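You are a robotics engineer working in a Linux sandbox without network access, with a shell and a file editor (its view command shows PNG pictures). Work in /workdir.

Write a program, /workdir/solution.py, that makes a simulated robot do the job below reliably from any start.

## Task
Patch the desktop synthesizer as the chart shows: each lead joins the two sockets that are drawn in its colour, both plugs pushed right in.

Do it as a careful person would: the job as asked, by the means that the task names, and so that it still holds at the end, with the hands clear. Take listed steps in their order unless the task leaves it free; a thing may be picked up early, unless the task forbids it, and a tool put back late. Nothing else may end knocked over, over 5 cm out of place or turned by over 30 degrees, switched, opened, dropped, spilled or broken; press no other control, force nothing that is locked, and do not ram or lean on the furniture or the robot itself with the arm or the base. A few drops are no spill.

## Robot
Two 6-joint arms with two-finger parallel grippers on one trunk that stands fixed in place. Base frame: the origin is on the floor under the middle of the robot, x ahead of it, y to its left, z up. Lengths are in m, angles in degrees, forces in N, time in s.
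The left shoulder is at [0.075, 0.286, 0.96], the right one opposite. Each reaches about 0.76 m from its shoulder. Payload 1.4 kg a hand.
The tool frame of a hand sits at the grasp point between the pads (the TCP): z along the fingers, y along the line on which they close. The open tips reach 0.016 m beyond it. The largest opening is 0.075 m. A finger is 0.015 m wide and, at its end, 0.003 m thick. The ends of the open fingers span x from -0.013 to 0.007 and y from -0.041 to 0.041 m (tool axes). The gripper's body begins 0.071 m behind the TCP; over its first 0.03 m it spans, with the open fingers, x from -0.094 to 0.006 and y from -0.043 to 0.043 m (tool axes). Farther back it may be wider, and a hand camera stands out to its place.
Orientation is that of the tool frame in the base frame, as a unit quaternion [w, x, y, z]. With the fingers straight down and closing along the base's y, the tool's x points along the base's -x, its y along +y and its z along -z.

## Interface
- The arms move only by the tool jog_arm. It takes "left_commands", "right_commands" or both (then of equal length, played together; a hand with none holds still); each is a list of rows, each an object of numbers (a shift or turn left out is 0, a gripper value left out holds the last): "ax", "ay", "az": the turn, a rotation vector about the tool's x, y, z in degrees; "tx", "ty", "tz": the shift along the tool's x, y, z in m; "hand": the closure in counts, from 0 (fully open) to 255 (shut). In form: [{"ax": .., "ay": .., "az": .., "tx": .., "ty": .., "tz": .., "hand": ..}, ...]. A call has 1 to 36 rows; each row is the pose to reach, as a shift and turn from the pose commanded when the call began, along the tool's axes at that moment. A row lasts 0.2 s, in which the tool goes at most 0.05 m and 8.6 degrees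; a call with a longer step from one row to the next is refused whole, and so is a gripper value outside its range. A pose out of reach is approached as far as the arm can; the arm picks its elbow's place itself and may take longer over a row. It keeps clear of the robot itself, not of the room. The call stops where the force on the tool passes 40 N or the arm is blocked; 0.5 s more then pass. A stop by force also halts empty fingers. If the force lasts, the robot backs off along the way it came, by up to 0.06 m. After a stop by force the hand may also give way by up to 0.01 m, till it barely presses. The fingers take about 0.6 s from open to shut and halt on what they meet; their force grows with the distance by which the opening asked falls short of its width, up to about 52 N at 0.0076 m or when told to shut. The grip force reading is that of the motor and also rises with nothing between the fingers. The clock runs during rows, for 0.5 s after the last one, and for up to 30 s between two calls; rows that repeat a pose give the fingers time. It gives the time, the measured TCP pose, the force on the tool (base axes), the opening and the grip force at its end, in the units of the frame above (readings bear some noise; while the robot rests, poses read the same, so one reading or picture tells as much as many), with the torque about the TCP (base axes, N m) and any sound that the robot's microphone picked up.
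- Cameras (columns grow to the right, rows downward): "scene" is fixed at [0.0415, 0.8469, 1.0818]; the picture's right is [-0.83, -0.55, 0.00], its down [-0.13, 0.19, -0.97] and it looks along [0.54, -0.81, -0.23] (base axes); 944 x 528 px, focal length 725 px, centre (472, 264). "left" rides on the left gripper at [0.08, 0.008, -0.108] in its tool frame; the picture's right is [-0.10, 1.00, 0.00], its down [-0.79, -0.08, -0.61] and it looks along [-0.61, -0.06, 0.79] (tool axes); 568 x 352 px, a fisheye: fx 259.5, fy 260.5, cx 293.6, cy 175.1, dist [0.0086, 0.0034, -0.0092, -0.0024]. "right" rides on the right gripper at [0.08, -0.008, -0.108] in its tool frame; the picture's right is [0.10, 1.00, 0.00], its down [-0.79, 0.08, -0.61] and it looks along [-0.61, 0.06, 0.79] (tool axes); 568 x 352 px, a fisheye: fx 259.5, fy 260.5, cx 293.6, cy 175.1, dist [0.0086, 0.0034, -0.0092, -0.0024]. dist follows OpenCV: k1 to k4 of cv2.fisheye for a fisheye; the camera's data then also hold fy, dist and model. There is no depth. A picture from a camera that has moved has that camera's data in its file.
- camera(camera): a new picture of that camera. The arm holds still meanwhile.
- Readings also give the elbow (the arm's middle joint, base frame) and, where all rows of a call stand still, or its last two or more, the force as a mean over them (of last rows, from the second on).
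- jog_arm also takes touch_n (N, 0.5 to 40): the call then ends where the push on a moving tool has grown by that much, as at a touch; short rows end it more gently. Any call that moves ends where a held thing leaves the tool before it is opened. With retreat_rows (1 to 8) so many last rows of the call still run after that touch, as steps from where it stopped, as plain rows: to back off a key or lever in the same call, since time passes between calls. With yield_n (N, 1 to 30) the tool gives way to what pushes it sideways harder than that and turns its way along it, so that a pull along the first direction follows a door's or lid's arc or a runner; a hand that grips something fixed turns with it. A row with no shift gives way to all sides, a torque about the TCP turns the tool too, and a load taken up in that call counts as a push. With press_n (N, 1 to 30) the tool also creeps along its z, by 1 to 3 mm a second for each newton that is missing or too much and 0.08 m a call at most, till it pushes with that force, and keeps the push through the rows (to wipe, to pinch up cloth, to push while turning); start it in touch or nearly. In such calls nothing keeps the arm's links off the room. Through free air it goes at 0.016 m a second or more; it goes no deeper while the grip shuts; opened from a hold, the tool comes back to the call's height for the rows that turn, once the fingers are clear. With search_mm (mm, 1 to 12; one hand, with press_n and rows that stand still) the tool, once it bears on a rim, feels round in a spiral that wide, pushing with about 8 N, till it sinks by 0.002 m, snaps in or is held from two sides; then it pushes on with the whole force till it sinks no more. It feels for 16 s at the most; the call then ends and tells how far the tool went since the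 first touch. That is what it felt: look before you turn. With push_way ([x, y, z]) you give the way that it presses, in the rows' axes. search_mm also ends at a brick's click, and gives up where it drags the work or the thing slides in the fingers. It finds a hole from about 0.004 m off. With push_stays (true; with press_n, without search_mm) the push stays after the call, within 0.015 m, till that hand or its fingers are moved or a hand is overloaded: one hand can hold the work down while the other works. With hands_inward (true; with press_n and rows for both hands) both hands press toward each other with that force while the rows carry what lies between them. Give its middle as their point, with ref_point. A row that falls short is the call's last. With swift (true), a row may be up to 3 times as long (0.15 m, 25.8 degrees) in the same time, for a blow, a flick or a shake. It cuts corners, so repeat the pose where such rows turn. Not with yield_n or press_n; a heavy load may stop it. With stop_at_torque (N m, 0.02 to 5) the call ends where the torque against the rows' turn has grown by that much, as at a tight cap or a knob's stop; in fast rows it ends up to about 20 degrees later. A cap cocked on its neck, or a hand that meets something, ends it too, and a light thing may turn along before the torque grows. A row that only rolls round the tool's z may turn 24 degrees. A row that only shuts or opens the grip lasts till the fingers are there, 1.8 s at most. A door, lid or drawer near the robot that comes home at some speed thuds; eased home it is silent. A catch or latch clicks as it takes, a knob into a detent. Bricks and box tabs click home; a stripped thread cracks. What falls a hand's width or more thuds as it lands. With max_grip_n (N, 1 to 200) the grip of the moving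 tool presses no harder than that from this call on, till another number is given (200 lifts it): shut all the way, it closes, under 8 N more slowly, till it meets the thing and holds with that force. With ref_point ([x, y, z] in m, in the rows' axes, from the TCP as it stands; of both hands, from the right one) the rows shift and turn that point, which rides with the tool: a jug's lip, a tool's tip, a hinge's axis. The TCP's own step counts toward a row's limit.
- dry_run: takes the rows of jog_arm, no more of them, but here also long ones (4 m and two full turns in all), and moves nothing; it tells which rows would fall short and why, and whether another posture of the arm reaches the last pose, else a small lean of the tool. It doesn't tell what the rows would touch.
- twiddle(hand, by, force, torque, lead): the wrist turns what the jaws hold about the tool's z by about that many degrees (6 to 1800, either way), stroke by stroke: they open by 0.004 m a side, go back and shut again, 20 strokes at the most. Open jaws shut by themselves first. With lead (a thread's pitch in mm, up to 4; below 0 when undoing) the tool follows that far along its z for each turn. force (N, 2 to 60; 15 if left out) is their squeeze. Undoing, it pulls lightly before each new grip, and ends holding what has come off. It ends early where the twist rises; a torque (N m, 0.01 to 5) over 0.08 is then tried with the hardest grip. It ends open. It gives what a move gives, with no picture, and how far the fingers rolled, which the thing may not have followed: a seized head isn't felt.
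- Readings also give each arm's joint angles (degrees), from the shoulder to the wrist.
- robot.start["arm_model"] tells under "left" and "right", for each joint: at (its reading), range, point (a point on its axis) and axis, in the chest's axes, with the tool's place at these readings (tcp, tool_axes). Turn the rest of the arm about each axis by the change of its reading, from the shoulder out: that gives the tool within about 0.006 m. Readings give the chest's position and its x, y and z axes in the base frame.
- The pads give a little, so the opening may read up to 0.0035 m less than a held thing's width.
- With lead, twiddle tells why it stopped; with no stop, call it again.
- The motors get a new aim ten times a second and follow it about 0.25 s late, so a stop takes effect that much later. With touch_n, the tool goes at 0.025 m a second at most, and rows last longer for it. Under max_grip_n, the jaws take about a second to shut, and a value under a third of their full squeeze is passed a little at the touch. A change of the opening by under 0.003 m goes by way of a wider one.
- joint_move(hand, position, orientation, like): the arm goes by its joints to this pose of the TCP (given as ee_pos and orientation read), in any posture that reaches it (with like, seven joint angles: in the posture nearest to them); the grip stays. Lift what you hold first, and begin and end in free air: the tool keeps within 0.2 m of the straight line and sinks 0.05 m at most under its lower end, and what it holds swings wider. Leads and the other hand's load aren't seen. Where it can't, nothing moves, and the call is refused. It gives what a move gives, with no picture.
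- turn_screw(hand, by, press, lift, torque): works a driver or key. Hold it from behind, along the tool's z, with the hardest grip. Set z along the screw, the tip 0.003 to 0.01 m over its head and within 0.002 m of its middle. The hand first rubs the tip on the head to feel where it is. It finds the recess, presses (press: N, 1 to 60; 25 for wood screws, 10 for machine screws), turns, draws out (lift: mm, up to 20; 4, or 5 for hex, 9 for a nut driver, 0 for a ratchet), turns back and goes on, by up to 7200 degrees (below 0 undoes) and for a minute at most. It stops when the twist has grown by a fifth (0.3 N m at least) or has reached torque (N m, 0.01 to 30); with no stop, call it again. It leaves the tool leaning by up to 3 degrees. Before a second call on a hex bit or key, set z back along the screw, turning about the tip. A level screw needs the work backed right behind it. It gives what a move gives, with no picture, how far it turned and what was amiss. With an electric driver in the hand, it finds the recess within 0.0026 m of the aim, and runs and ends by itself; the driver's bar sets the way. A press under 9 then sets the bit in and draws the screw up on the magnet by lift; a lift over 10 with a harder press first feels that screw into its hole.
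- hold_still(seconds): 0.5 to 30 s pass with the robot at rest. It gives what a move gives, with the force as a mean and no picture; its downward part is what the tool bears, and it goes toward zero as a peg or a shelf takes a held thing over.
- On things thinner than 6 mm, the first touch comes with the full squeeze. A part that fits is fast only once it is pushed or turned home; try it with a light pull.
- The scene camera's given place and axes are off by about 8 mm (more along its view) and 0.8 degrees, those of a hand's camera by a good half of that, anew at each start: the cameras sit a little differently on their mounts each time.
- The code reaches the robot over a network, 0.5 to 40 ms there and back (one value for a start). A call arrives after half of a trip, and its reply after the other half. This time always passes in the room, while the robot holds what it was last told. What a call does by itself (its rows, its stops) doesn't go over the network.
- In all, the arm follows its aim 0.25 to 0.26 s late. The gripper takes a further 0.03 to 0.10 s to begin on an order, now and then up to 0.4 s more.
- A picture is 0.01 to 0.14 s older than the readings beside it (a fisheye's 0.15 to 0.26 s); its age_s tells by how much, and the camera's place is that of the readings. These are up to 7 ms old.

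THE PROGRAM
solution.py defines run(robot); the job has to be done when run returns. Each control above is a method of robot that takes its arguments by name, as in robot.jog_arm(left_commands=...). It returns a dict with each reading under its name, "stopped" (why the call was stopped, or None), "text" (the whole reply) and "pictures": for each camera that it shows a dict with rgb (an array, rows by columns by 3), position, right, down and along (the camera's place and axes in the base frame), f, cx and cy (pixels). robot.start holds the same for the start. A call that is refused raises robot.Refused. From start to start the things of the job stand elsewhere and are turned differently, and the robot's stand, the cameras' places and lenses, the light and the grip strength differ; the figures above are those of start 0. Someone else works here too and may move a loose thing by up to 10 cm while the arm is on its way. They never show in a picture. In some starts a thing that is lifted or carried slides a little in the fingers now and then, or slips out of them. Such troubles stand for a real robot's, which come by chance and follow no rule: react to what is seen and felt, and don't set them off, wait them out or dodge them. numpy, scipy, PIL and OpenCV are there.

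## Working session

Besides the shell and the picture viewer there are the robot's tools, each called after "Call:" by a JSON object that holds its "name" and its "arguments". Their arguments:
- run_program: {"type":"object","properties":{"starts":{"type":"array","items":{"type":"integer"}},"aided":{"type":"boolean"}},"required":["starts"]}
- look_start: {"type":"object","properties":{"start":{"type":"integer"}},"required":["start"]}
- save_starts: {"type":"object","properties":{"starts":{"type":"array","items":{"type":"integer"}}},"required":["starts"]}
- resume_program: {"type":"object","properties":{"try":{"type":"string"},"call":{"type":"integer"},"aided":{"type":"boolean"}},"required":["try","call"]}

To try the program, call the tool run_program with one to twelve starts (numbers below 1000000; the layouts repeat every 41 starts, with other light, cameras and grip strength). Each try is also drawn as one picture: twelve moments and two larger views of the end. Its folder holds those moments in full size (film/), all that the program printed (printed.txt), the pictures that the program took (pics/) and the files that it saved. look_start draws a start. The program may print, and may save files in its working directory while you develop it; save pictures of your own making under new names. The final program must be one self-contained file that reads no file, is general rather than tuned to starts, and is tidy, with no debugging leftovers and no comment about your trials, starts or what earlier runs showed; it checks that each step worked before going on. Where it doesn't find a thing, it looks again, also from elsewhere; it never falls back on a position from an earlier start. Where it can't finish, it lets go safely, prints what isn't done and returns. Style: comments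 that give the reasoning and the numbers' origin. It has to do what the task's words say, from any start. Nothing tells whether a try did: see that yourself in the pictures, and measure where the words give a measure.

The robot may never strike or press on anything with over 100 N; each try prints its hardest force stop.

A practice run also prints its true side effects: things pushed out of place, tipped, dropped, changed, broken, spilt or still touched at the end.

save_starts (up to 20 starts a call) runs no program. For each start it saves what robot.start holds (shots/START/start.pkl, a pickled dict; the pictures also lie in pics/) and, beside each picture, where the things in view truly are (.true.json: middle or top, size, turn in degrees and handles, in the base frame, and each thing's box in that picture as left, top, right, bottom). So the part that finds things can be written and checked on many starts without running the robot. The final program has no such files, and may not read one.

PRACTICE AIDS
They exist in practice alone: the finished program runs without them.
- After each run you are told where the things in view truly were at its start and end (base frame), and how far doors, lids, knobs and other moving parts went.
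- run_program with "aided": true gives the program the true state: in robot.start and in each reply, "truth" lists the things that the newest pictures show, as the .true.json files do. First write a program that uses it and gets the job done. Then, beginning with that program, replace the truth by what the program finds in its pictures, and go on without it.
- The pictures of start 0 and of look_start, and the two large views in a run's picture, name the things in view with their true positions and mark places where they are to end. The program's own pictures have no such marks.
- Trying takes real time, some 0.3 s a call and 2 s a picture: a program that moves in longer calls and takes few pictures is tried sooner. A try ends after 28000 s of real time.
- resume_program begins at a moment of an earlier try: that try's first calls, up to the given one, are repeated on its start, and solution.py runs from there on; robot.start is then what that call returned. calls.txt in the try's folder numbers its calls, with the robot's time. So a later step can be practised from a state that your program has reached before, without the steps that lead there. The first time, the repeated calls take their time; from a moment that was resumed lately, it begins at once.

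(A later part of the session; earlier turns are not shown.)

```bash
cd /workdir && cat src/a_geo.py src/b_panel.py src/e_pin.py
```

```text
import contextlib
import itertools

import cv2
import numpy as np

# ---------------------------------------------------------------- geometry

UP = np.array([0.0, 0.0, 1.0])
DEG = np.pi / 180


def unit(v):
    return v / (np.linalg.norm(v, axis=-1, keepdims=True) + 1e-12)


def turn(w):
    """Rotation matrix of a rotation vector (rad)."""
    return cv2.Rodrigues(np.asarray(w, float))[0]


def turn_of(R):
    """Rotation vector (rad) of a rotation matrix."""
    v = np.array([R[2, 1] - R[1, 2], R[0, 2] - R[2, 0], R[1, 0] - R[0, 1]]) / 2
    s, c = np.linalg.norm(v), (np.trace(R) - 1) / 2
    if s < 1e-6 and c < 0:
        return cv2.Rodrigues(R)[0].ravel()
    return v * (np.arctan2(s, c) / s if s > 1e-12 else 1)


def frame(columns):
    """The rotation nearest to three rounded axes."""
    u, _, v = np.linalg.svd(np.array(columns, float).T)
    return u @ v


def quat_frame(q):
    q = unit(np.array(q, float))
    return turn(unit(q[1:]) * 2 * np.arctan2(np.linalg.norm(q[1:]), q[0]))


def heading(a):
    return np.array([np.cos(a), np.sin(a), 0.0])


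def azimuth(v):
    return np.arctan2(v[1], v[0])


def wrap(a):
    return (a + np.pi) % (2 * np.pi) - np.pi


def flat(v):
    return v * np.array([1.0, 1.0, 0.0])


def hand_frame(side, lean=0.0):
    """Fingers down, the camera toward azimuth `side`. With lean > 0 the fingers point away
    from the camera's side, which lowers the camera."""
    x = heading(side)
    return np.array([x, np.cross(-UP, x), -UP]).T @ turn([0, -lean, 0])


def sample(image, uv, fill=np.nan):
    """Image values at sub-pixel places (..., 2); `fill` outside the picture."""
    places = np.clip(uv, -99, 9999).astype(np.float32).reshape(-1, uv.shape[-2], 2)
    parts = [cv2.remap(image, places[i:i + 30000], None, cv2.INTER_LINEAR, borderValue=(fill,) * 4)
             for i in range(0, len(places), 30000)]
    return np.concatenate(parts).reshape(uv.shape[:-1] + image.shape[2:])


def peaks(rows):
    """Sub-sample place of each row's maximum, and its value."""
    rows = np.nan_to_num(rows, nan=-9.0)
    i, r = np.clip(rows.argmax(1), 1, rows.shape[1] - 2), np.arange(len(rows))
    a, b, c = rows[r, i - 1], rows[r, i], rows[r, i + 1]
    return i + np.clip(0.5 * (a - c) / np.minimum(a - 2 * b + c, -1e-6), -1, 1), b


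def robust_fit(residuals, x, prior_info, scales):
    """Gauss-Newton with a prior at x = 0; residuals beyond the (shrinking) scale lose their
    weight. Returns x and its information matrix."""
    for scale in scales:
        r = residuals(x)
        J = np.stack([(residuals(x + 1e-5 * e) - r) / 1e-5 for e in np.eye(len(x))], 1)
        w = 1 / (scale * (1 + (r / scale) ** 2)) ** 2
        info = J.T @ (J * w[:, None]) + prior_info
        x = x - np.linalg.solve(info, J.T @ (w * r) + prior_info @ x)
    return x, info


class View:
    """A picture with its lens and its camera's pose (axes R as columns, place C)."""

    def __init__(self, picture):
        self.rgb = np.asarray(picture["rgb"])
        self.f = np.array([picture["f"], picture.get("fy", picture["f"])])
        self.c = np.array([picture["cx"], picture["cy"]])
        self.dist = picture["dist"] if picture.get("model") == "fisheye" else None
        self.R = frame([picture["right"], picture["down"], picture["along"]])
        self.C = np.array(picture["position"], float)
        # The offset of 12 keeps the grain of black parts from looking like contrast.
        self.grey = cv2.cvtColor(self.rgb, cv2.COLOR_RGB2GRAY).astype(np.float32) + 12
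        self.log = np.log(self.grey)
        self.white = None                     # the camera's colour for grey
        self.hand = self.opening = None       # of the gripper that carries the camera

    def _bend(self, angle):
        k, t = self.dist, np.minimum(angle * angle, 1.8)
        return 1 + t * (k[0] + t * (k[1] + t * (k[2] + t * k[3])))

    def pixel(self, points, R=None, C=None):
        X = (points - (self.C if C is None else C)) @ (self.R if R is None else R)
        if self.dist is None:
            return self.c + self.f * X[..., :2] / np.maximum(X[..., 2:], 1e-3)
        r = np.hypot(X[..., 0], X[..., 1]) + 1e-12
        angle = np.arctan2(r, X[..., 2])
        return self.c + self.f * X[..., :2] * (angle * self._bend(angle) / r)[..., None]

    def ray(self, uv):
        m = (np.asarray(uv, float) - self.c) / self.f
        if self.dist is None:
            return unit(np.concatenate([m, np.ones_like(m[..., :1])], -1)) @ self.R.T
        angle = bent = np.linalg.norm(m, axis=-1, keepdims=True)
        for _ in range(4):
            angle = bent / self._bend(angle)
        return np.concatenate([unit(m) * np.sin(angle), np.cos(angle)], -1) @ self.R.T

    def shows(self, points):
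        """Which points lie within the picture and not behind the camera's own gripper. The
        fingers' faces toward it lie at x = 0.007 and widen by 0.7 mm for each mm from the tip."""
        uv = np.abs(self.pixel(points) - self.c)
        inside = (uv < self.c - 7).all(-1)
        if self.hand is None:
            return inside
        p, R = self.hand
        eye, far = (self.C - p) @ R, (points - p) @ R
        share = (eye[0] - 0.007) / np.maximum(eye[0] - far[..., 0], 1e-6)
        _, y, z = np.moveaxis(eye + share[..., None] * (far - eye), -1, 0)
        beside = np.abs(y) - self.opening / 2
        finger = (z < 0.02) & (beside > -0.004) & (beside < 0.02 - 0.7 * z)
        return inside & (np.linalg.norm(uv, axis=-1) < 265) & ~((share < 1) & (finger | (z < -0.04)))

    def on_level(self, uv, z):
        d = self.ray(uv)
        return self.C + d * ((z - self.C[2]) / np.minimum(d[..., 2:], -1e-3))


def ground_grid(centre, reach, cell):
    """Points of a level square round `centre`; columns run along x, rows along y."""
    steps = np.arange(-round(reach / cell), round(reach / cell) + 1) * cell
    x, y = np.meshgrid(steps, steps)
    return centre + np.stack([x, y, 0 * x], -1)


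# ---------------------------------------------------------------- the synthesizer's panel
# Panel frame: origin in the middle of its face, x to the player's right, y to the back.
# The figures are the instrument's own, measured on rectified pictures of it.

CASE = np.array([0.168, 0.085])      # half length and half depth, wooden cheeks included
CASE_HEIGHT = 0.040
FACE_X = 0.159                       # where the cream face meets the cheeks
BAND_X, BAND_Y = 0.1532, (-0.0178, 0.0347)    # the dark stripe behind the outputs
SOCKETS = np.array([[(i - 3.5) * 0.037, y, 0.0005] for y in (0.007, -0.049) for i in range(8)])


def panel_edges():
    """Points on the panel's printed edges, each with its normal toward the bright side."""
    lines = [((-0.145, BAND_Y[0]), (0.145, BAND_Y[0]), (0, -1), 30),
             ((-0.145, BAND_Y[1]), (0.145, BAND_Y[1]), (0, 1), 30),
             ((-0.150, -CASE[1]), (0.150, -CASE[1]), (0, 1), 20)]
    for s in (-1, 1):
        lines += [((s * BAND_X, -0.012), (s * BAND_X, 0.030), (s, 0), 6),
                  ((s * FACE_X, -0.078), (s * FACE_X, 0.075), (-s, 0), 12)]
    points = np.vstack([np.linspace((*a, 0), (*b, 0), n) for a, b, _, n in lines])
    normals = np.vstack([np.tile((*normal, 0.0), (n, 1)) for _, _, normal, n in lines])
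    return points, normals


EDGE_POINTS, EDGE_NORMALS = panel_edges()


class Panel:
    """Where the synthesizer stands."""

    def __init__(self, centre, yaw):
        self.centre, self.yaw, self.R = np.array(centre, float), yaw, turn(UP * yaw)
        self.table = self.centre[2] - CASE_HEIGHT

    def world(self, local):
        return self.centre + np.asarray(local) @ self.R.T

    def local(self, world):
        return (world - self.centre) @ self.R

    def gap(self, world):
        """Level distance of points from the case; negative above it."""
        d = np.abs(self.local(world)[..., :2]) - CASE
        return np.linalg.norm(np.maximum(d, 0), axis=-1) + np.minimum(d.max(-1), 0)


def search_panel(view, near, reach, yaws, count):
    """Coarse search: the view, laid flat at the panel's height, is correlated with the
    pattern of cream face, dark stripe and dark surround. Returns the best few places."""
    cell, size = 0.004, 0.2
    grid = ground_grid(near, reach + size, cell)
    seen = sample(cv2.GaussianBlur(view.log, (0, 0), 1.2), view.pixel(grid))
    seen = np.where(np.isnan(seen), np.nanmedian(view.log), seen).astype(np.float32)
    scores = []
    for yaw in yaws:
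        x, y, _ = np.moveaxis(ground_grid(np.zeros(3), size, cell) @ turn(UP * yaw), -1, 0)
        face = (abs(x) < FACE_X) & (abs(y) < CASE[1])
        band = (abs(x) < BAND_X) & (y > BAND_Y[0]) & (y < BAND_Y[1])
        knobs = (x > -0.065) & (x < 0.14) & (y > 0.055)
        used = (abs(x) < CASE[0] + 0.002) & (y < CASE[1]) & (y > -CASE[1] - 0.008) & ~knobs
        score = cv2.matchTemplate(seen, (face & ~band).astype(np.float32), cv2.TM_CCOEFF_NORMED,
                                  mask=used.astype(np.float32))
        scores.append(np.where(np.abs(np.nan_to_num(score, nan=9)) <= 1, score, -1))
    scores, half, found = np.array(scores), round(size / cell), []
    for _ in range(count):
        i, r, c = np.unravel_index(scores.argmax(), scores.shape)
        found.append(Panel(grid[r + half, c + half], yaws[i]))
        scores[:, max(r - 8, 0):r + 9, max(c - 8, 0):c + 9] = -1
    return found


def find_edges(view, pixel, reach, visible):
    """The strongest dark-to-bright step within `reach` px of each visible edge point."""
    at = pixel(EDGE_POINTS)
    along = unit(pixel(EDGE_POINTS + np.cross(EDGE_NORMALS, UP) * 1e-3) - at)
    normal = along[:, ::-1] * [1, -1]
    normal *= np.sign(((pixel(EDGE_POINTS + EDGE_NORMALS * 1e-3) - at) * normal).sum(1))[:, None]
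    steps = np.arange(-reach - 3, reach + 3.1, 0.5)
    strips = (at[:, None, None] + normal[:, None, None] * steps[:, None]
              + along[:, None, None] * np.arange(-2, 3)[:, None, None])
    profile = sample(view.grey, strips).mean(1)
    steps = steps[3:-3]
    place, _ = peaks((profile[:, 6:] - profile[:, :-6]) * (1 - 0.3 * (steps / (reach + 3)) ** 2))
    ratio = (profile[:, 6:] / profile[:, :-6])[np.arange(len(at)), np.round(place).astype(int)]
    found = np.flatnonzero((np.nan_to_num(ratio) > 1.35) & visible)
    return found, (at + normal * (steps[0] + place / 2)[:, None])[found], normal[found]


def find_holes(view, pixel, reach):
    """Open sockets: a 4 mm spot that is darker than its nut nearly all the way round."""
    ring = np.array([heading(a) for a in np.arange(12) * np.pi / 6])
    steps = np.arange(-reach, reach + 0.1, 0.5)
    shifts = np.stack(np.meshgrid(steps, steps), -1)[:, :, None]
    found, places = [], []
    for k, hole in enumerate(SOCKETS):
        inner = sample(view.log, shifts + pixel(hole + np.vstack([ring[::2] * 0.0012, 0 * UP]))).mean(-1)
        outer = sample(view.log, shifts + pixel(hole + ring * 0.0035))
        score = np.nan_to_num(outer.mean(-1) - inner)
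        at = np.unravel_index(score.argmax(), score.shape)
        inside = 0 < min(at) and max(at) < len(steps) - 1
        if inside and score[at] > 0.15 and np.sort(outer[at])[1] - inner[at] > 0.08:
            found.append(k)
            place = peaks(np.array([score[at[0]], score[:, at[1]]]))[0]
            places.append(pixel(hole) + place / 2 - reach)
    return np.array(found, int), np.reshape(places, (-1, 2))


def track_panel(view, panel, prior_cov, reaches, x=np.zeros(6)):
    """Fits the camera's pose to the panel's edges and holes, from the correction x on (turn
    about the camera, shift; world axes). Returns the correction, its information, and the share
    of the visible panel that agrees with it; None for that share if too little is visible."""
    def projection(x):
        R, C = turn(x[:3]) @ view.R, view.C + x[3:]
        return lambda local: view.pixel(panel.world(local), R, C)

    def residuals(x):
        pixel = projection(x)
        return np.r_[((pixel(EDGE_POINTS[edges]) - edge_at) * normals).sum(1),
                     (pixel(SOCKETS[holes]) - hole_at).ravel()]

    prior_info = np.linalg.inv(prior_cov)
    visible = view.shows(view.C + (panel.world(EDGE_POINTS) - view.C - x[3:]) @ turn(x[:3]))
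    if visible.sum() < 18:
        return x, prior_info, None
    holes, hole_at = np.zeros(0, int), np.zeros((0, 2))
    for reach in reaches:
        edges, edge_at, normals = find_edges(view, projection(x), reach, visible)
        if reach <= 5:
            holes, hole_at = find_holes(view, projection(x), reach)
        x, info = robust_fit(residuals, x, prior_info, [max(0.6, reach / k) for k in (1.5, 2.5, 4, 6)])
    fits = np.abs(residuals(x)) < 0.8
    edges, holes = edges[fits[:len(edges)]], fits[len(edges):].reshape(-1, 2).all(1).sum()
    # The long edges also fit a panel that is shifted along them, so the ends count apart.
    groups = [EDGE_NORMALS[:, axis] != 0 for axis in (0, 1)]
    view.counts = [(int(g[edges].sum()), int((g & visible).sum())) for g in groups], int(holes)
    return x, info, min((g[edges].sum() + holes + 1) / ((g & visible).sum() + 2) for g in groups)


def find_panel(view, near, reach, yaws, heights=(0.0,)):
    """The panel as this view alone places it, within `reach` of `near`; or None."""
    prior, best = np.diag([2 * DEG] * 2 + [3 * DEG] + [0.015] * 3) ** 2, (0.7, None)
    for height in heights:
        for panel in search_panel(view, near + UP * height, reach, yaws, 1 + int(reach / 0.07)):
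            x, _, share = track_panel(view, panel, prior, (18, 9, 4, 2.5))
            if share is not None and share > best[0]:
                best = (share, Panel(view.C + (panel.centre - view.C - x[3:]) @ turn(x[:3]), panel.yaw - x[2]))
    return best[1]


# ---------------------------------------------------------------- a plug on its way into a socket

FINGERTIP = np.array([0.007, 0.0, 0.016])      # its corner on the camera's side, tool frame
PUSH = 20.0                                    # N; a plug that stands upright snaps in at less


def note(*words):
    print(*words)


class Pin:
    """The held plug's pin over socket k. Its tip's place is reckoned from the socket's mouth, in
    the panel's axes.

    Seen from the tip, the arm yields 5 to 9 mm for each newton. So a force is made by adding to
    the command what that force bends the joints; the hand then keeps its attitude."""

    def __init__(self, arm, panel, k, held):
        self.arm, self.panel, self.k, self.tip = arm, panel, k, held_tip(held)
        arm.heard = ""
        self.J = np.kron(np.eye(2), panel.R.T) @ arm.jacobian(self.tip)
        # The way from which each joint comes. Those of shoulder and wrist that swing the tip
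        # sideways come from opposite sides, so that the run-up stays near the socket.
        self.way = np.where(self.shift(-UP) < 0, -1, 1)
        self.way[4] = -self.way[0] * np.sign(self.J[:3, 0] @ self.J[:3, 4])
        p, R = arm.pose()
        # The command that puts the tip on the socket's mouth.
        self.over = arm.reach(p - panel.R @ self.place(), R) + self.way * PLAY

    def shift(self, by, turned=(0, 0, 0)):
        return np.linalg.solve(self.J, np.r_[by, turned])

    def press(self, force, wobble=0.0, rows=2):
        """Additions to a command that press down with this force, circled by a sideways one."""
        circle = [heading(i * np.pi / 4) * min(1, i / 3, (rows - 1 - i) / 3) for i in range(rows)]
        return (wobble * np.array(circle) - UP * force) @ self.J[:3] / STIFFNESS

    def place(self):
        p, R = self.arm.pose()
        return self.panel.local(p + R @ self.tip) - SOCKETS[self.k]

    def where(self):
        self.view = self.arm.picture()
        self.view.on_panel = self.arm.register(self.view, self.panel)
        if not 0.008 < self.arm.opening < 0.013:
            raise Trouble("the plug has left the fingers")
        return self.place()

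    def hover(self, place, gain):
        """Brings the tip to a place just over the panel. The joints stick and slip by several
        millimetres, but after the same run-up they stop within 1 mm of the same place."""
        goal, lift, back = self.over + self.shift(place), self.shift(UP * 0.014), self.way * PLAY
        self.arm.play([self.arm.q + 1.5 * lift] * 2 + [goal + a * lift - b * back for a, b in (
            (1, 0), (1, 4), (1, 4), (1, 2), (1, 0), (0.66, 0), (0.33, 0), (0, 0), (0, 0))])
        at = self.where()
        self.over = self.over + gain * self.shift(place - at)
        return at

    def land(self, height, wobble):
        start, down = self.arm.aim, self.shift(-UP * max(height, 0))
        forces = [self.press(0, 0, 1), self.press(2, 0, 1), self.press(4), self.press(5, wobble, 20 if wobble else 1)]
        self.arm.play([start + down / 2, *(start + down + np.vstack(forces))], pressing=True)
        return self.where()

    def measure(self):
        """The camera tells the way to the tip better than how far off it is; a touch on the flat
        between the rows of sockets tells that."""
        at = self.land(self.hover(np.array([0, 0.014 if self.k > 7 else -0.014, 0.008]), 1)[2], 0)
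        if abs(at[2]) > 0.008:
            raise Trouble("the pin does not meet the panel where it should")
        p, R = self.arm.pose()
        sight = p + R @ self.tip - self.view.C
        sight = sight * at[2] / sight[2]
        self.tip, self.over = self.tip - sight @ R, self.over + self.shift(sight @ self.panel.R)
        note("      touch", (at * 1e3).round(1), "tip", (self.tip * 1e3).round(1))

    def find_hole(self):
        """Sets the tip down where the hole most likely is, until it drops in. With a wobble, the
        socket's funnel takes it from 2.4 mm off; each miss rules that much out."""
        places = ground_grid(np.zeros(3), 0.012, 0.0005)
        chance = (1 + ((places[..., :2] / [0.002, 0.003]) ** 2).sum(-1)) ** -2
        for _ in range(12):
            goal = places.reshape(-1, 3)[cv2.GaussianBlur(chance, (0, 0), 3).argmax()]
            at = self.hover(goal + UP * 0.0035, 0.6)
            note("      hover", (at * 1e3).round(1), "goal", (goal * 1e3).round(1))
            if np.linalg.norm(flat(at - goal)) < 0.0022:
                at = self.land(at[2], 2)
                note("      landed", (at * 1e3).round(1))
                if at[2] < -0.0025:
                    return
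                chance *= np.where(np.linalg.norm(flat(places - at), axis=-1) < 0.0024, 0.1, 1)
        raise Trouble("the pin does not find socket %d" % self.k)

    def grip_higher(self, by):
        """Leaves the plug standing in the socket and takes it farther up."""
        arm = self.arm
        p, R = arm.pose()
        arm.grip(0.017)
        arm.move((p + UP * by, R), free=False)
        arm.grip(0)
        self.tip = (p + R @ self.tip - arm.pose()[0]) @ arm.pose()[1]

    def push_home(self):
        """The pin drops in by half its length; the rest takes a push. A firm grip would cock the
        plug in the socket, so the hand begins with one that lets it turn upright, and only then
        tries other leans; these also squeeze out a cable that is caught under the plug's rim. The
        last push is always an upright one. Returns whether the plug snapped in."""
        arm, upright = self.arm, self.arm.pose()[1]
        forces = np.vstack([self.press(7), self.press(10), self.press(13, 1, 8), self.press(16),
                            self.press(PUSH, 1.5, 12)])
        for grip, lean in ((14, 0), (30, 0), (30, 7), (30, 0), (30, -7), (30, 0), (200, 0)):
            arm.grip(0, grip)
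            turned = turn_of(upright @ turn([0, -lean * DEG, 0]) @ arm.pose()[1].T) @ self.panel.R
            arm.play(arm.q + self.shift(-UP * max(PIN + self.place()[2], 0), turned) + forces, pressing=True)
            note("      pushed", grip, lean, "snap" in arm.heard, arm.force)
            # Under load the links bend more than the readings tell, so it is eased for a look.
            arm.play([arm.q + self.press(2)[0]] * 3, pressing=True)
            at = self.where()
            fingers = at[2] + (arm.pose()[1] @ (FINGERTIP - self.tip))[2]
            note("      depth", (at * 1e3).round(1), "fingers %.1f" % (fingers * 1e3))
            if "snap" in arm.heard and lean == 0 and at[2] < 0.0012 - PIN:
                break
            if fingers < 0.003:
                self.grip_higher(0.009)
        return "snap" in arm.heard

    def draw_out(self):
        """Pulls harder by small steps, for the soft arm leaps up as the plug comes free."""
        arm, rest, low = self.arm, self.arm.q.copy(), self.place()[2]
        arm.grip(0)
        for force in range(6, 31, 3):
            if self.place()[2] > max(low + 0.004, -0.004):
                break
            arm.play(rest + self.press(-force, 0.7, 8), pressing=True)
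            note("      draw", force, "%.1f" % (self.place()[2] * 1e3))
        else:
            raise Trouble("the plug does not come out of socket %d" % self.k)
        arm.play([arm.q + self.shift(UP * 0.015)] * 3)
```

```bash
cd /workdir && cat src/d_sight.py; cat dev/harness.py dev/log.py
```

```text
# ---------------------------------------------------------------- colours, the chart, plugs

# Hues of the five plastics once the grey table is taken as white. They scatter by about 4
# degrees; wood and the orange things on the table lie near 22, between red and yellow.
HUES = {"red": 2, "yellow": 48, "green": 129, "blue": 224, "purple": 265}


def table_white(views, panel):
    """The camera's colour for grey: that of the table just before and beside the case."""
    grid = panel.world(ground_grid(-UP * CASE_HEIGHT, 0.24, 0.005)).reshape(-1, 3)
    grid = grid[(np.abs(panel.gap(grid) - 0.04) < 0.02) & (panel.local(grid)[:, 1] < 0)]
    seen = np.vstack([sample(v.rgb.astype(np.float32), v.pixel(grid), 0) for v in views])
    seen = seen[seen.sum(1) > 0.6 * np.percentile(seen.sum(1), 90)]
    return np.median(seen, 0)


def chroma(view, colour):
    """Each pixel's colourfulness as a complex number; this plastic's hue lies along the real axis."""
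    rgb = cv2.GaussianBlur(view.rgb.astype(np.float32), (0, 0), 0.6) / view.white.astype(np.float32)
    r, g, b = np.moveaxis(rgb, -1, 0)
    return ((r - (g + b) / 2) + 0.866j * (g - b)) / (rgb.max(-1) + 0.1) * np.exp(-1j * HUES[colour] * DEG)


def coverage(view, colour):
    """For each pixel, how surely (0 to 1) it shows this plastic. The plastics' saturation is
    0.35 to 0.65, that of the cream panel under 0.15."""
    c = chroma(view, colour)
    near_hue = np.clip((17 * DEG + 0.015 / (np.abs(c) + 0.01) - np.abs(np.angle(c))) / (8 * DEG), 0, 1)
    return (np.clip((c.real - 0.12) / 0.24, 0, 1) * near_hue).astype(np.float32)


def thick_places(cover, least):
    """Coloured spots at least `least` px in radius that stand free: (places, radii), widest first."""
    depth = cv2.distanceTransform((cover > 0.45).astype(np.uint8), cv2.DIST_L2, 5)
    depth = cv2.GaussianBlur(depth, (0, 0), 0.8)
    rows, columns = np.nonzero((depth >= least) & (depth >= cv2.dilate(depth, np.ones((9, 9)))))
    places, radii = np.stack([columns, rows], 1).astype(float), depth[rows, columns]
    free = [np.mean(around(cover, at, 2 * r + 3)) < 0.4 for at, r in zip(places, radii)]
    order = [i for i in np.argsort(-radii) if free[i]][:60]
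    return places[order], radii[order]


def around(image, at, radius):
    angles = np.arange(24) * np.pi / 12
    return sample(image, at + radius * np.stack([np.cos(angles), np.sin(angles)], 1), 0)


def chart_link(view, colour, near):
    """A colour's two discs on the chart: one on the dark stripe, one lower down on the light
    paper, and a line between them, within 0.35 m of `near`. Returns their pixels, or None."""
    tint = chroma(view, colour).real.astype(np.float32)
    places, radii = thick_places(coverage(view, colour), 1.8)
    close = np.linalg.norm(np.cross(view.ray(places), near - view.C), axis=1) < 0.35
    places, radii = places[close], radii[close]
    rings = [np.median(around(view.grey, at, 2 * r + 3)) for at, r in zip(places, radii)]
    ground = np.array(rings) / view.white.mean()      # the paper is about as light as the table
    rise = view.ray(places)[:, 2]
    best = (0, None)
    for i, j in itertools.permutations(range(len(places)), 2):
        size, length = min(radii[i], radii[j]), np.linalg.norm(places[i] - places[j])
        if (ground[j] > max(0.7, 1.5 * ground[i]) and rise[i] > rise[j] and 4 < length / size < 35
                and max(radii[i], radii[j]) < 1.7 * size):
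            way = np.linspace(places[i], places[j], 30)
            across = unit(places[j] - places[i])[::-1] * [1, -1]
            line = np.max([sample(tint, way + k * across, 0) for k in (-1, 0, 1)], 0)
            aside = np.max([sample(tint, way + k * (size + 4) * across, 0) for k in (-1, 1)], 0)
            stands_out = np.mean(line - aside > 0.06)
            if stands_out > 0.7 and size * stands_out > best[0]:
                best = (size * stands_out, places[[i, j]])
    return best[1]


def read_chart(view, panel):
    """Which sockets each colour joins: {colour: (output, input)}, or None if not legible.

    The discs lie on the chart's grid of two rows by eight. Every way of numbering them is
    tried; the right one fits a square-angled grid whose dark stripe ends beside the outer
    columns."""
    links = [chart_link(view, colour, panel.world([0, 0.25, 0.08])) for colour in HUES]
    if any(link is None for link in links):
        return None
    pixels = np.array(links).transpose(1, 0, 2)
    rays = view.ray(pixels)
    ahead = unit(rays.sum((0, 1)))
    right = unit(np.cross(ahead, UP))
    axes = np.array([right, np.cross(ahead, right), ahead])
    seen = rays @ axes.T
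    seen = seen[..., :2] / seen[..., 2:]
    rank = np.argsort(np.argsort(seen[..., 0]))
    # The stripe ends 0.62 columns beyond the outer sockets: points on both sides of both ends.
    ends = np.array([[[(3.5 + s * (4.12 + d), row, 1) for row in np.linspace(-0.3, 0.3, 7)]
                      for d in (-0.17, 0.13)] for s in (-1, 1)])
    best = (0.3, None)
    for outputs, inputs in itertools.product(itertools.combinations(range(8), 5), repeat=2):
        columns = np.array([np.array(outputs)[rank[0]], np.array(inputs)[rank[1]]])
        grid = np.stack([columns, np.repeat([[0], [1]], 5, 1), np.ones((2, 5))], -1).reshape(-1, 3)
        H = cv2.findHomography(grid[:, :2], seen.reshape(-1, 2))[0]
        if H is None:
            continue
        H = axes.T @ H
        miss = np.abs(view.pixel(view.C + grid @ H.T) - pixels.reshape(-1, 2)).max()
        if miss < 3 and abs(unit(H[:, 0]) @ unit(H[:, 1])) < 0.3:
            tone = np.median(sample(view.log, view.pixel(view.C + ends @ H.T)), -1)
            step = np.nansum(tone[:, 1] - tone[:, 0])
            if step > best[0]:
                best = (step, columns)
    if best[1] is None:
        return None
    return {colour: (int(back), 8 + int(front)) for colour, (back, front) in zip(HUES, best[1].T)}


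# A plug along its axis, from the middle of its 52 mm: the pin's tip, and the front and rear of
# the 11 mm body. Behind that, a taper of 10 mm leads to the cable.
TIP, FRONT, REAR, RADIUS = 0.026, 0.012, -0.016, 0.0055
PIN = TIP - FRONT


def plug_pattern():
    """Test points just inside and outside a plug's outline: (along the axis, across it, toward
    the front rim's far side; in m) and their weights, + where it is coloured, - where not."""
    rows = []
    for s in (-1, 1):
        for along in range(-14, 11, 4):
            rows += [(along, 4.2 * s, 0, 1), (along, 6.9 * s, 0, -1)]
        rows += [(10.5, 3 * s, 4.4, 3), (13.5, 3 * s, 4.4, -3), (18, 3 * s, 4.4, -1.5), (23, 2 * s, 0, -1),
                 (5, 1.5 * s, 0, 1), (-8, 1.5 * s, 0, 1), (-20, 2.6 * s, 0, 1), (-21, 5.6 * s, 0, -1),
                 (-26, 4.4 * s, 0, -1), (-27, 0.3 * s, 0, 1.5), (-32, 4.8 * s, 0, -1)]
    rows = np.array(rows, float)
    return rows[:, :3] * 1e-3, rows[:, 3] / rows[rows[:, 3] > 0, 3].sum()


PLUG_POINTS, PLUG_WEIGHTS = plug_pattern()


def fine_outline():
    """Pairs of test points astride those parts of a plug's outline that tell its length, and that
    also show between the fingers; their weights, and which of them belong to the pin."""
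    rows = []
    for s in (-1, 1):
        rows += [(11.9, s * 5.3 * np.sin(a), 5.3 * np.cos(a), 0.8, 0, 1.5) for a in (0.2, 0.5, 0.8)]
        rows += [(-16 - d, s * (4.2 - 0.19 * d), 0, 0, s * 0.55, 1) for d in (2, 4, 6, 7.5, 8.5)]
        rows += [(-15.7, s * 4.9, -1.5, -1, 0, 1), (-25.3, s * 2.3, -0.8, -1.2, 0, 3), (-28, s * 1.6, 0, 0, s * 0.55, 1)]
        rows += [(d, s * 1.75, 0, 0, s * 0.7, 0.6) for d in (19, 22)] + [(26.4, s * 0.5, 0, 1, 0, 1.5)]
    rows = np.array(rows, float)
    points, step = rows[:, :3] * 1e-3, np.c_[rows[:, 3:5], 0 * rows[:, 0]] * 1e-3
    return np.vstack([points - step, points + step]), rows[:, 5] / rows[:, 5].sum(), rows[:, 0] > 12


OUTLINE, OUTLINE_WEIGHTS, ON_PIN = fine_outline()


def outline_points(view, pattern, centres, axes):
    """Where a pattern's test points lie for plugs at these poses."""
    sight = unit(centres - view.C)
    across = unit(np.cross(axes, sight))
    rim = np.cross(across, axes) * -np.sign((axes * sight).sum(-1, keepdims=True))
    return centres[:, None] + pattern @ np.stack([axes, across, rim], 1)


def plug_match(view, cover, centres, axes):
    """How well plugs at these poses fit the coloured area: 1 for a perfect fit."""
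    return sample(cover, view.pixel(outline_points(view, PLUG_POINTS, centres, axes)), 0) @ PLUG_WEIGHTS


def darkness_image(views):
    """Every plastic is dark in at least one of red, green and blue. Of several views from the
    same hand, the brightest shows what it holds against the clearest ground."""
    image = np.max([(v.rgb / v.white).min(-1) for v in views], 0)
    return cv2.GaussianBlur(image.astype(np.float32), (0, 0), 0.5)


def outline_match(view, image, centres, axes):
    """The mean step in brightness across the outline; the shiny pin's may go either way."""
    inner, outer = np.split(sample(image, view.pixel(outline_points(view, OUTLINE, centres, axes)), 0), 2, axis=1)
    return np.where(ON_PIN, np.abs(outer - inner), outer - inner) @ OUTLINE_WEIGHTS


def climb(score, x, steps, rounds=7):
    """Pattern search for the maximum of a function that scores many rows of parameters at once."""
    offsets = np.array(list(itertools.product((-1, 0, 1), repeat=len(x))))
    for _ in range(rounds):
        for _ in range(4):
            values = score(x + offsets * steps)
            x = x + offsets[values.argmax()] * steps
            if values.max() <= values[len(values) // 2]:
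                break
        steps = np.multiply(steps, 0.6)
    return x, float(values.max())


class Plug:
    """A plug that lies somewhere: its middle, the way its pin points, and how well it matched."""

    def __init__(self, centre, axis, score):
        self.centre, self.axis, self.score = centre, axis, score


def find_plugs(view, panel, colour, standing=()):
    """The plugs of a colour that lie on the table, best first. `standing` names sockets in which
    a plug of this colour stands. That is passed over, and so is all that shows against the panel
    or behind it, where loops of cable and the chart's marks may look like plugs."""
    cover = coverage(view, colour)
    for k in standing:
        foot, top = view.pixel(panel.world(SOCKETS[k] + [0 * UP, UP * 0.04]))
        width = 0.02 * view.f[0] / np.linalg.norm(panel.world(SOCKETS[k]) - view.C)
        cv2.line(cover, tuple(foot.astype(int)), tuple(top.astype(int)), 0, int(width) + 1)
    found = []
    for uv, radius in zip(*thick_places(cover, 1.6)):
        at = view.on_level(uv, panel.table + RADIUS)
        distance, (x, y, _) = np.linalg.norm(at - view.C), panel.local(at)
        if panel.gap(view.on_level(uv, panel.centre[2])) < 0 or (abs(x) < CASE[0] and y > -CASE[1]):
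            continue
        if (distance > 0.6 or not 0.0028 < radius * distance / view.f[0] < 0.008
                or any(np.linalg.norm(at - plug.centre) < 0.022 for plug in found)):
            continue
        sight = view.ray(uv) / -view.ray(uv)[2]

        def poses(x):
            # The cable may hold a plug's rear up; the plug then rests on its pin's tip.
            ahead, dip = x[:, 2], np.abs(x[:, 3])
            axes = np.stack([np.cos(ahead) * np.cos(dip), np.sin(ahead) * np.cos(dip), -np.sin(dip)], 1)
            rise = np.maximum(FRONT * np.sin(dip), TIP * np.sin(dip) - 0.004)
            return at + x[:, :2] @ np.eye(3)[:2] - rise[:, None] * sight, axes

        def score(x):
            return plug_match(view, cover, *poses(x)) - 0.15 * np.abs(x[:, 3])

        tries = np.array([(*(heading(a)[:2] * s), a, 0) for a in np.arange(36) * 10 * DEG
                          for s in np.arange(-0.008, 0.0121, 0.002)])
        x, value = climb(score, tries[score(tries).argmax()], [0.001, 0.001, 4 * DEG, 8 * DEG])
        if value > 0.53:
            if distance < 0.22:       # so near, the outline's length tells the dip
                image = darkness_image([view])

                def fine(x):
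                    return outline_match(view, image, *poses(x)) + 0.5 * plug_match(view, cover, *poses(x))

                tries = np.array([(*(x[:2] + heading(x[2])[:2] * s), x[2], dip)
                                  for s in np.arange(-0.006, 0.0061, 0.0005) for dip in np.arange(0, 46, 3) * DEG])
                x, _ = climb(fine, tries[fine(tries).argmax()], [0.0004, 0.0004, 2 * DEG, 2 * DEG], 4)
            centres, axes = poses(x[None])
            found.append(Plug(centres[0], axes[0], value))
    return sorted(found, key=lambda plug: -plug.score)


def stands_in(view, panel, k, colour):
    """How well the view shows a plug of this colour upright in socket k: 1 for a perfect fit."""
    centres = panel.world(ground_grid(SOCKETS[k] + UP * FRONT, 0.002, 0.001).reshape(-1, 3))
    return float(plug_match(view, coverage(view, colour), centres, 0 * centres - UP).max())


def held_axis(held):
    """A held plug is (x, y, z) of its middle in the tool frame, its angle from the tool's z
    toward x, and its skew toward y."""
    angle, skew = held[..., 3], held[..., 4]
    return np.stack([np.sin(angle) * np.cos(skew), np.sin(skew), np.cos(angle) * np.cos(skew)], -1)


def held_tip(held):
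    return held[..., :3] + TIP * held_axis(held)


def find_held_plug(views, guess, spread):
    """The plug between the fingers, and how well it matches. In their shadow its colour is lost,
    so its outline is used. The camera looks along the gap between the pads: the distance shows
    only in the plug's width and the angle in its length, hence the pull toward the guess."""
    image, (p, R) = darkness_image(views), views[-1].hand
    sight = unit(guess[:3] - (views[-1].C - p) @ R)
    axes = np.array([np.cross([0, 1, 0], sight), [0, 1, 0], sight])

    def pose(x):
        return guess + np.c_[x[:, :3] @ axes, x[:, 3:]]

    def match(held):
        return outline_match(views[-1], image, p + held[:, :3] @ R.T, held_axis(held) @ R.T)

    def score(x):
        return match(pose(x)) - 0.004 * (((pose(x) - guess) / spread) ** 2).sum(1)

    tries = np.array(list(itertools.product(np.arange(-15, 16) * 0.0007, np.arange(-2, 3) * 0.0005,
                                            np.arange(-2, 3) * 0.005, np.arange(-20, 21, 4) * DEG,
                                            np.arange(-1, 2) * 2.5 * DEG)))
    starts = tries[np.argsort(-score(tries))[:200:25]]
    x, _ = max((climb(score, x, [0.0004, 0.0003, 0.002, 2 * DEG, 1 * DEG], 4) for x in starts), key=lambda r: r[1])
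    return pose(x[None])[0], float(match(pose(x[None]))[0])


class TableMap:
    """What the hand cameras last saw on the table's level: bare table, a lead, or something else."""
    CELL, BARE, OTHER = 0.005, len(HUES), len(HUES) + 1

    def __init__(self, panel):
        self.points = ground_grid(np.array([0.45, 0.15, panel.table]), 0.6, self.CELL)
        self.label = np.full(self.points.shape[:2], self.OTHER)

    def update(self, view, panel):
        uv, way = view.pixel(self.points), view.C - self.points
        behind_case = panel.gap(self.points + way * CASE_HEIGHT / way[..., 2:]) < 0.008
        seen = view.shows(self.points) & (unit(way)[..., 2] > 0.45) & ~behind_case
        rgb = cv2.GaussianBlur(view.rgb.astype(np.float32), (0, 0), 1.5) / view.white.astype(np.float32)
        rgb = sample(rgb, uv, 0)
        # The floor is brown, and darker than the table even where that lies in the arm's shadow.
        bare = (rgb.mean(-1) > 0.45) & (np.ptp(rgb, axis=-1) < 0.17 * rgb.max(-1))
        label = np.where(bare, self.BARE, self.OTHER)
        for i, colour in enumerate(HUES):
            lead = cv2.dilate((coverage(view, colour) > 0.4).astype(np.float32), np.ones((7, 7)))
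            label[sample(lead, uv, 0) > 0] = i
        self.label[seen] = label[seen]

    def room(self, panel, colour=None):
        """A function: how far points lie from the table's edge, the case, the chart and other
        things. With a colour, also from the leads of all other colours."""
        # Leads and specks of shadow are narrow; the floor, which may look yellow, is not.
        free = cv2.morphologyEx((self.label == self.BARE).astype(np.uint8), cv2.MORPH_CLOSE, np.ones((7, 7))) > 0
        if colour:
            free &= (self.label >= self.BARE) | (self.label == list(HUES).index(colour))
        local = panel.local(self.points)
        chart = (local[..., 1] > CASE[1]) & (np.abs(local[..., 0]) < 0.26)
        free &= (panel.gap(self.points) > 0) & ~chart
        distance = cv2.distanceTransform(free.astype(np.uint8), cv2.DIST_L2, 5) * self.CELL
        return lambda points: sample(distance, (points - self.points[0, 0])[..., :2] / self.CELL, 0)


# ======== development harness
import pickle, traceback, time, copyreg
np.set_printoptions(precision=3, suppress=True, linewidth=200)
class Spy:
    Refused = Exception
    def __init__(s, robot):
        s._r = robot; s.start = robot.start; s.n = 0; s.truth = robot.start.get('truth'); s.Refused = robot.Refused; s.pics = 2; s.last = {}
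    def __getattr__(s, k):
        if k.startswith('_'): raise AttributeError(k)
        def f(**kw):
            r = getattr(s._r, k)(**kw)
            if k=='dry_run':
                s.n += 1
                if 'every row is in reach' not in r['text']: print('   |#%d dry'%s.n, r['text'][:150].replace('\n',' '))
                return r
            s.n += 1; s.last.update(r)
            if r.get('truth'): s.truth = r['truth']
            for l in r['text'].split('\n'):
                if not l.startswith(('t:', 'left_', 'right_', 'chest', 'taken', 'stops so far', 'left joints', 'right joints')): print('   |#%d' % s.n, l[:300])
            return r
        return f
    def __reduce__(s): return (dict, ())
def things(spy, name):
    T = spy.truth; T = T['things'] if isinstance(T, dict) else T
    return [t for t in T if name in t['name']]
def run(robot):
    spy = Spy(robot)
    try: experiment(spy)
    except Exception: print('\n'.join(l for l in traceback.format_exc().split('\n') if l.strip(' ~^'))[-500:])
    save()
    print('calls', spy.n); print(' ' * 2500)
import base64, zlib
def freeze(o):
    if isinstance(o,TableMap): return ('OBJ','TableMap',{'label':o.label.astype(np.uint8),'z':float(o.points[0,0,2])})
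    if isinstance(o,(Job,Arm,Panel,Plug)): return ('OBJ',type(o).__name__,{k:freeze(v) for k,v in o.__dict__.items() if k!='robot' and not isinstance(v,View)})
    if isinstance(o,dict): return {k:freeze(v) for k,v in o.items()}
    if isinstance(o,list): return [freeze(v) for v in o]
    if isinstance(o,set): return ('SET',[a.name if isinstance(a,Arm) else a for a in o])
    return o
def thaw(o,robot):
    if isinstance(o,tuple) and o and isinstance(o[0],str) and o[0]=='OBJ':
        if o[1]=='TableMap':
            m=TableMap(Panel([0,0,o[2]['z']+CASE_HEIGHT],0)); m.label=o[2]['label'].astype(int); return m
        c=globals()[o[1]]; x=c.__new__(c); x.__dict__={k:thaw(v,robot) for k,v in o[2].items()}
        if c in (Job,Arm): x.robot=robot
        if c is Job: x.parked={getattr(x,n) for n in x.parked}
        return x
    if isinstance(o,tuple) and o and isinstance(o[0],str) and o[0]=='SET': return set(o[1])
    if isinstance(o,dict): return {k:thaw(v,robot) for k,v in o.items()}
    if isinstance(o,list): return [thaw(v,robot) for v in o]
    return o
LOG=[]; CK={}; INFO={}; STACK=[]
def cnt(v):
    if not hasattr(v,'counts'): return '-'
    (a,b),h=v.counts; return '%d/%d %d/%d h%d%s'%(*a,*b,h,'' if getattr(v,'on_panel',True) else ' OFF')
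MOVES=[]
def instrument(robot,steps,scene=()):
    count={'left':0,'right':0}
    def near_truth(job,arm):
        if not robot.truth: return None
        sy=things(robot,'synth')
        if sy: INFO['TP']=Panel([*sy[0]['centre'][:2],.7815],sy[0]['yaw']*DEG)
        if 'TP' not in INFO: return None
        p,R=arm.pose(); best=None
        for t in things(robot,'patch plug'):
            c=job.panel.world(INFO['TP'].local(np.array(t['centre']))); d=(c-p)@R
            if best is None or np.linalg.norm(d)<np.linalg.norm(best[0]): best=(d,t,c)
        return best if best and np.linalg.norm(best[0])<.1 else None
    pic=Arm.picture
    def picture(arm):
        v=pic(arm); count[arm.name]+=1; v.tag=(arm.name,count[arm.name]); return v
    Arm.picture=picture
    play=Arm.play
    def play2(arm,path,opening=None,**o):
        q0,a0=arm.q.copy(),arm.aim.copy(); r=play(arm,path,opening,**o)
        MOVES.append(dict(n=robot.n,arm=arm.name,q0=q0,a0=a0,path=np.array(path),q=arm.q.copy(),o=list(o),where=list(STACK),force=arm.force)); return r
    Arm.play=play2
    def show(x):
        if isinstance(x,Arm): return x.name
        if isinstance(x,float): return '%.2f'%x
        if isinstance(x,np.ndarray) and len(x)==5: return ''
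        if isinstance(x,Plug): return '%s/%d'%(x.centre[:2].round(3),azimuth(x.axis)/DEG)
        return str(x.round(3) if isinstance(x,np.ndarray) else x)
    def logview(self,arm,r):
        INFO['job']=None; t=near_truth(self,arm); s=''; lean=np.arcsin(-arm.pose()[1][2,0])/DEG
        if t: s='%s %s tilt %d lean %.0f z %.0f'%(t[1]['name'][:3],(t[0]*1e3).round(1),t[1]['tilt'],lean,t[1]['centre'][2]*1e3)
        print('#%d      %s%d %s'%(robot.n,r.tag[0][0],r.tag[1],cnt(r)),s,'@'+STACK[-1][:3] if STACK else '')
        LOG.append(dict(tag=r.tag,n=robot.n,where=list(STACK),R=r.R,C=r.C,hand=r.hand,white=r.white,opening=arm.opening,panel=(self.panel.centre,self.panel.yaw),truth=robot.truth,near=t,lean=lean,seated=dict(getattr(self,'seated',{}))))
    wh=Pin.where
    def wh2(self):
        r=wh(self); logview(self,self.arm,self.view); return r
    Pin.where=wh2
    def wrapm(name):
        f=getattr(Job,name)
        def g(self,*a,**k):
            if name!='look':
                print('#%d %s%s'%(robot.n,' '*len(STACK),name),*[show(x) for x in a if not isinstance(x,(tuple,list,View)) and not hasattr(x,'send') and np.ndim(x)<2])
                CK.setdefault(robot.n,zlib.compress(pickle.dumps((freeze(self),freeze(INFO)))))
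            STACK.append(name)
            try: r=f(self,*a,**k)
            except Trouble as e: print('#%d !! %s: %s'%(robot.n,name,e)); raise
            finally: STACK.pop()
            if name=='look': logview(self,a[0],r)
            if name in scene: robot.camera(camera='scene')
            return r
        setattr(Job,name,g)
    for n in ('look',)+tuple(steps): wrapm(n)
    fh=find_held_plug
    def fh2(*a):
        r=fh(*a); print('      held',(r[0][:3]*1e3).round(1),(r[0][3:]/DEG).round(1),'score %.2f'%r[1]); return r
    globals()['find_held_plug']=fh2
def restore(robot):
    j,i=pickle.loads(zlib.decompress(base64.b64decode(STATE))); INFO.update(thaw(i,robot)); robot.n=STATE_N
    return thaw(j,robot)
def save():
    pickle.dump(LOG,open('log.pkl','wb')); pickle.dump(CK,open('ck.pkl','wb')); pickle.dump(MOVES,open('moves.pkl','wb'))
STEPS=('pick','lay','lay_loose','tip_up','insert','overview','plug_in','put_down','unplug','inspect')
```

```bash
cd /workdir && cat dev/ed.py && cat dev/brief.py && ls runs | tail -8 && ls runs/049_start1*/ | head -30 && ls runs/049_start25/pics | head -30
```

```text
def edit(p,*pairs):
    p='/workdir/'+p; s=open(p).read()
    for a,b in pairs:
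        if isinstance(a,tuple):
            i=s.index(a[0]); j=s.index(a[1],i) if a[1] else len(s); s=s[:i]+b+s[j:]
        else:
            assert a in s,(p,a); s=s.replace(a,b)
    open(p,'w').write(s)
import sys,re
out=[]; last=lz=''
def add(t):
    if not out: out.append('')
    out[-1]+=' '+t
sq=lambda t: re.sub(r'\s+',' ',t).replace('[ ','[').replace(' ]',']').strip()
rnd=lambda t: re.sub(r'-?\d+\.\d*',lambda m:'%d'%round(float(m.group())),t)
for l in open(sys.argv[1]+'/printed.txt'):
    l=l.rstrip(); t=sq(l)
    if not t or re.match(r'(red|yellow|green|blue|purple) \[|chart',t) or re.search(r'dry |heard: snap|hover|reached|^tilt|stops so far',t): continue
    m=re.match(r'#\d+ ([lr]\d+) ',t)
    if m:
        mm=re.search(r'(\[.*\]) tilt (\d+) lean (-?\d+)',t); last=m.group(1)+(rnd(mm.group(1))+'t%s/%s'%mm.group(2,3) if mm else '')
        mz=re.search(r'tilt (\d+) lean -?\d+ z (\d+)',t); lz='%st%s'%(mz.group(2),mz.group(1)) if mz else '?' 
        if 'OFF' in t: add('OFF:'+m.group(1))
        continue
    if re.match(r'#\d+ plug_in',t): out.append(t.replace('plug_in ',''))
    elif '!! plug_in' in t: continue
    elif '!!' in t: add('{'+last+'} '+t[:90]); out.append('  ')
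    elif re.match(r'#\d+ (lay_loose|lay|overview|put_down|pick|tip_up|insert|unplug|inspect)',t):
        w=t.split()+['']*4; add({'lay_loose':'ST','unplug':'UNPLUG','inspect':'INSPECT','lay':'lay','overview':'ov','put_down':'DOWN','pick':'pick'+w[2][:1],'tip_up':'{'+last+'} tip','insert':w[0]+'ins'+w[3]+('@'+w[4] if w[4]!='0.00' else '')}[w[1]]+(w[4]+w[5] if w[1]=='pick' else ''))
    elif t.startswith('held'):
        m=re.match(r'held (\[.*?\]) \[(\S+) .*score (\S+)',t); add('{%s} h%s%s s%s'%(last,rnd(m.group(1)),rnd(m.group(2)),m.group(3)[1:]))
    elif t.startswith('touch'): add('T'+re.search(r' (\S+)\] tip',t).group(1))
    elif t.startswith('landed'): add('L'+rnd(t[7:]))
    elif t.startswith('pushed'): w=t.split(); add('P%s/%s%s%s'%(w[1],w[2],'+' if w[3]=='True' else '-',rnd(w[-1][:-1])))
    elif t.startswith('pulled'): w=t.split(); add('pull%s,%s,%s(%s)'%(*w[1:4],lz))
    elif t.startswith('draw'): w=t.split(); add('D%s:%s'%(w[1],rnd(w[2])))
    elif t.startswith('depth'): add('d'+re.search(r' (\S+)\]',t).group(1)+'f'+rnd(t.split()[-1])+'('+lz+')')
    elif t.startswith('|#'): add('<'+re.sub(r'stopped in row \d+ \((left|right) hand\): |; the commanded.*|approached as far as the arm can','',t[1:])[:70]+'>')
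    else: out.append('  '+t[:150])
print('\n'.join(o for o in out if o.strip()))
046_start5
047_start5
048_start2
048_start5
049_start1
049_start11
049_start12
049_start25
runs/049_start1/:
calls.txt
ck.pkl
film
film.png
log.pkl
moves.pkl
pics
printed.txt
solution.py

runs/049_start11/:
calls.txt
ck.pkl
film
film.png
log.pkl
moves.pkl
pics
printed.txt
solution.py

runs/049_start12/:
calls.txt
ck.pkl
film
film.png
log.pkl
moves.pkl
pics
000_left.json
000_left.png
000_right.json
000_right.png
000_scene.json
000_scene.png
004_left.json
004_left.png
006_left.json
006_left.png
009_left.json
009_left.png
011_left.json
011_left.png
014_left.json
014_left.png
018_right.json
018_right.png
020_right.json
020_right.png
023_right.json
023_right.png
025_right.json
025_right.png
028_right.json
028_right.png
032_right.json
032_right.png
035_right.json
035_right.png
```

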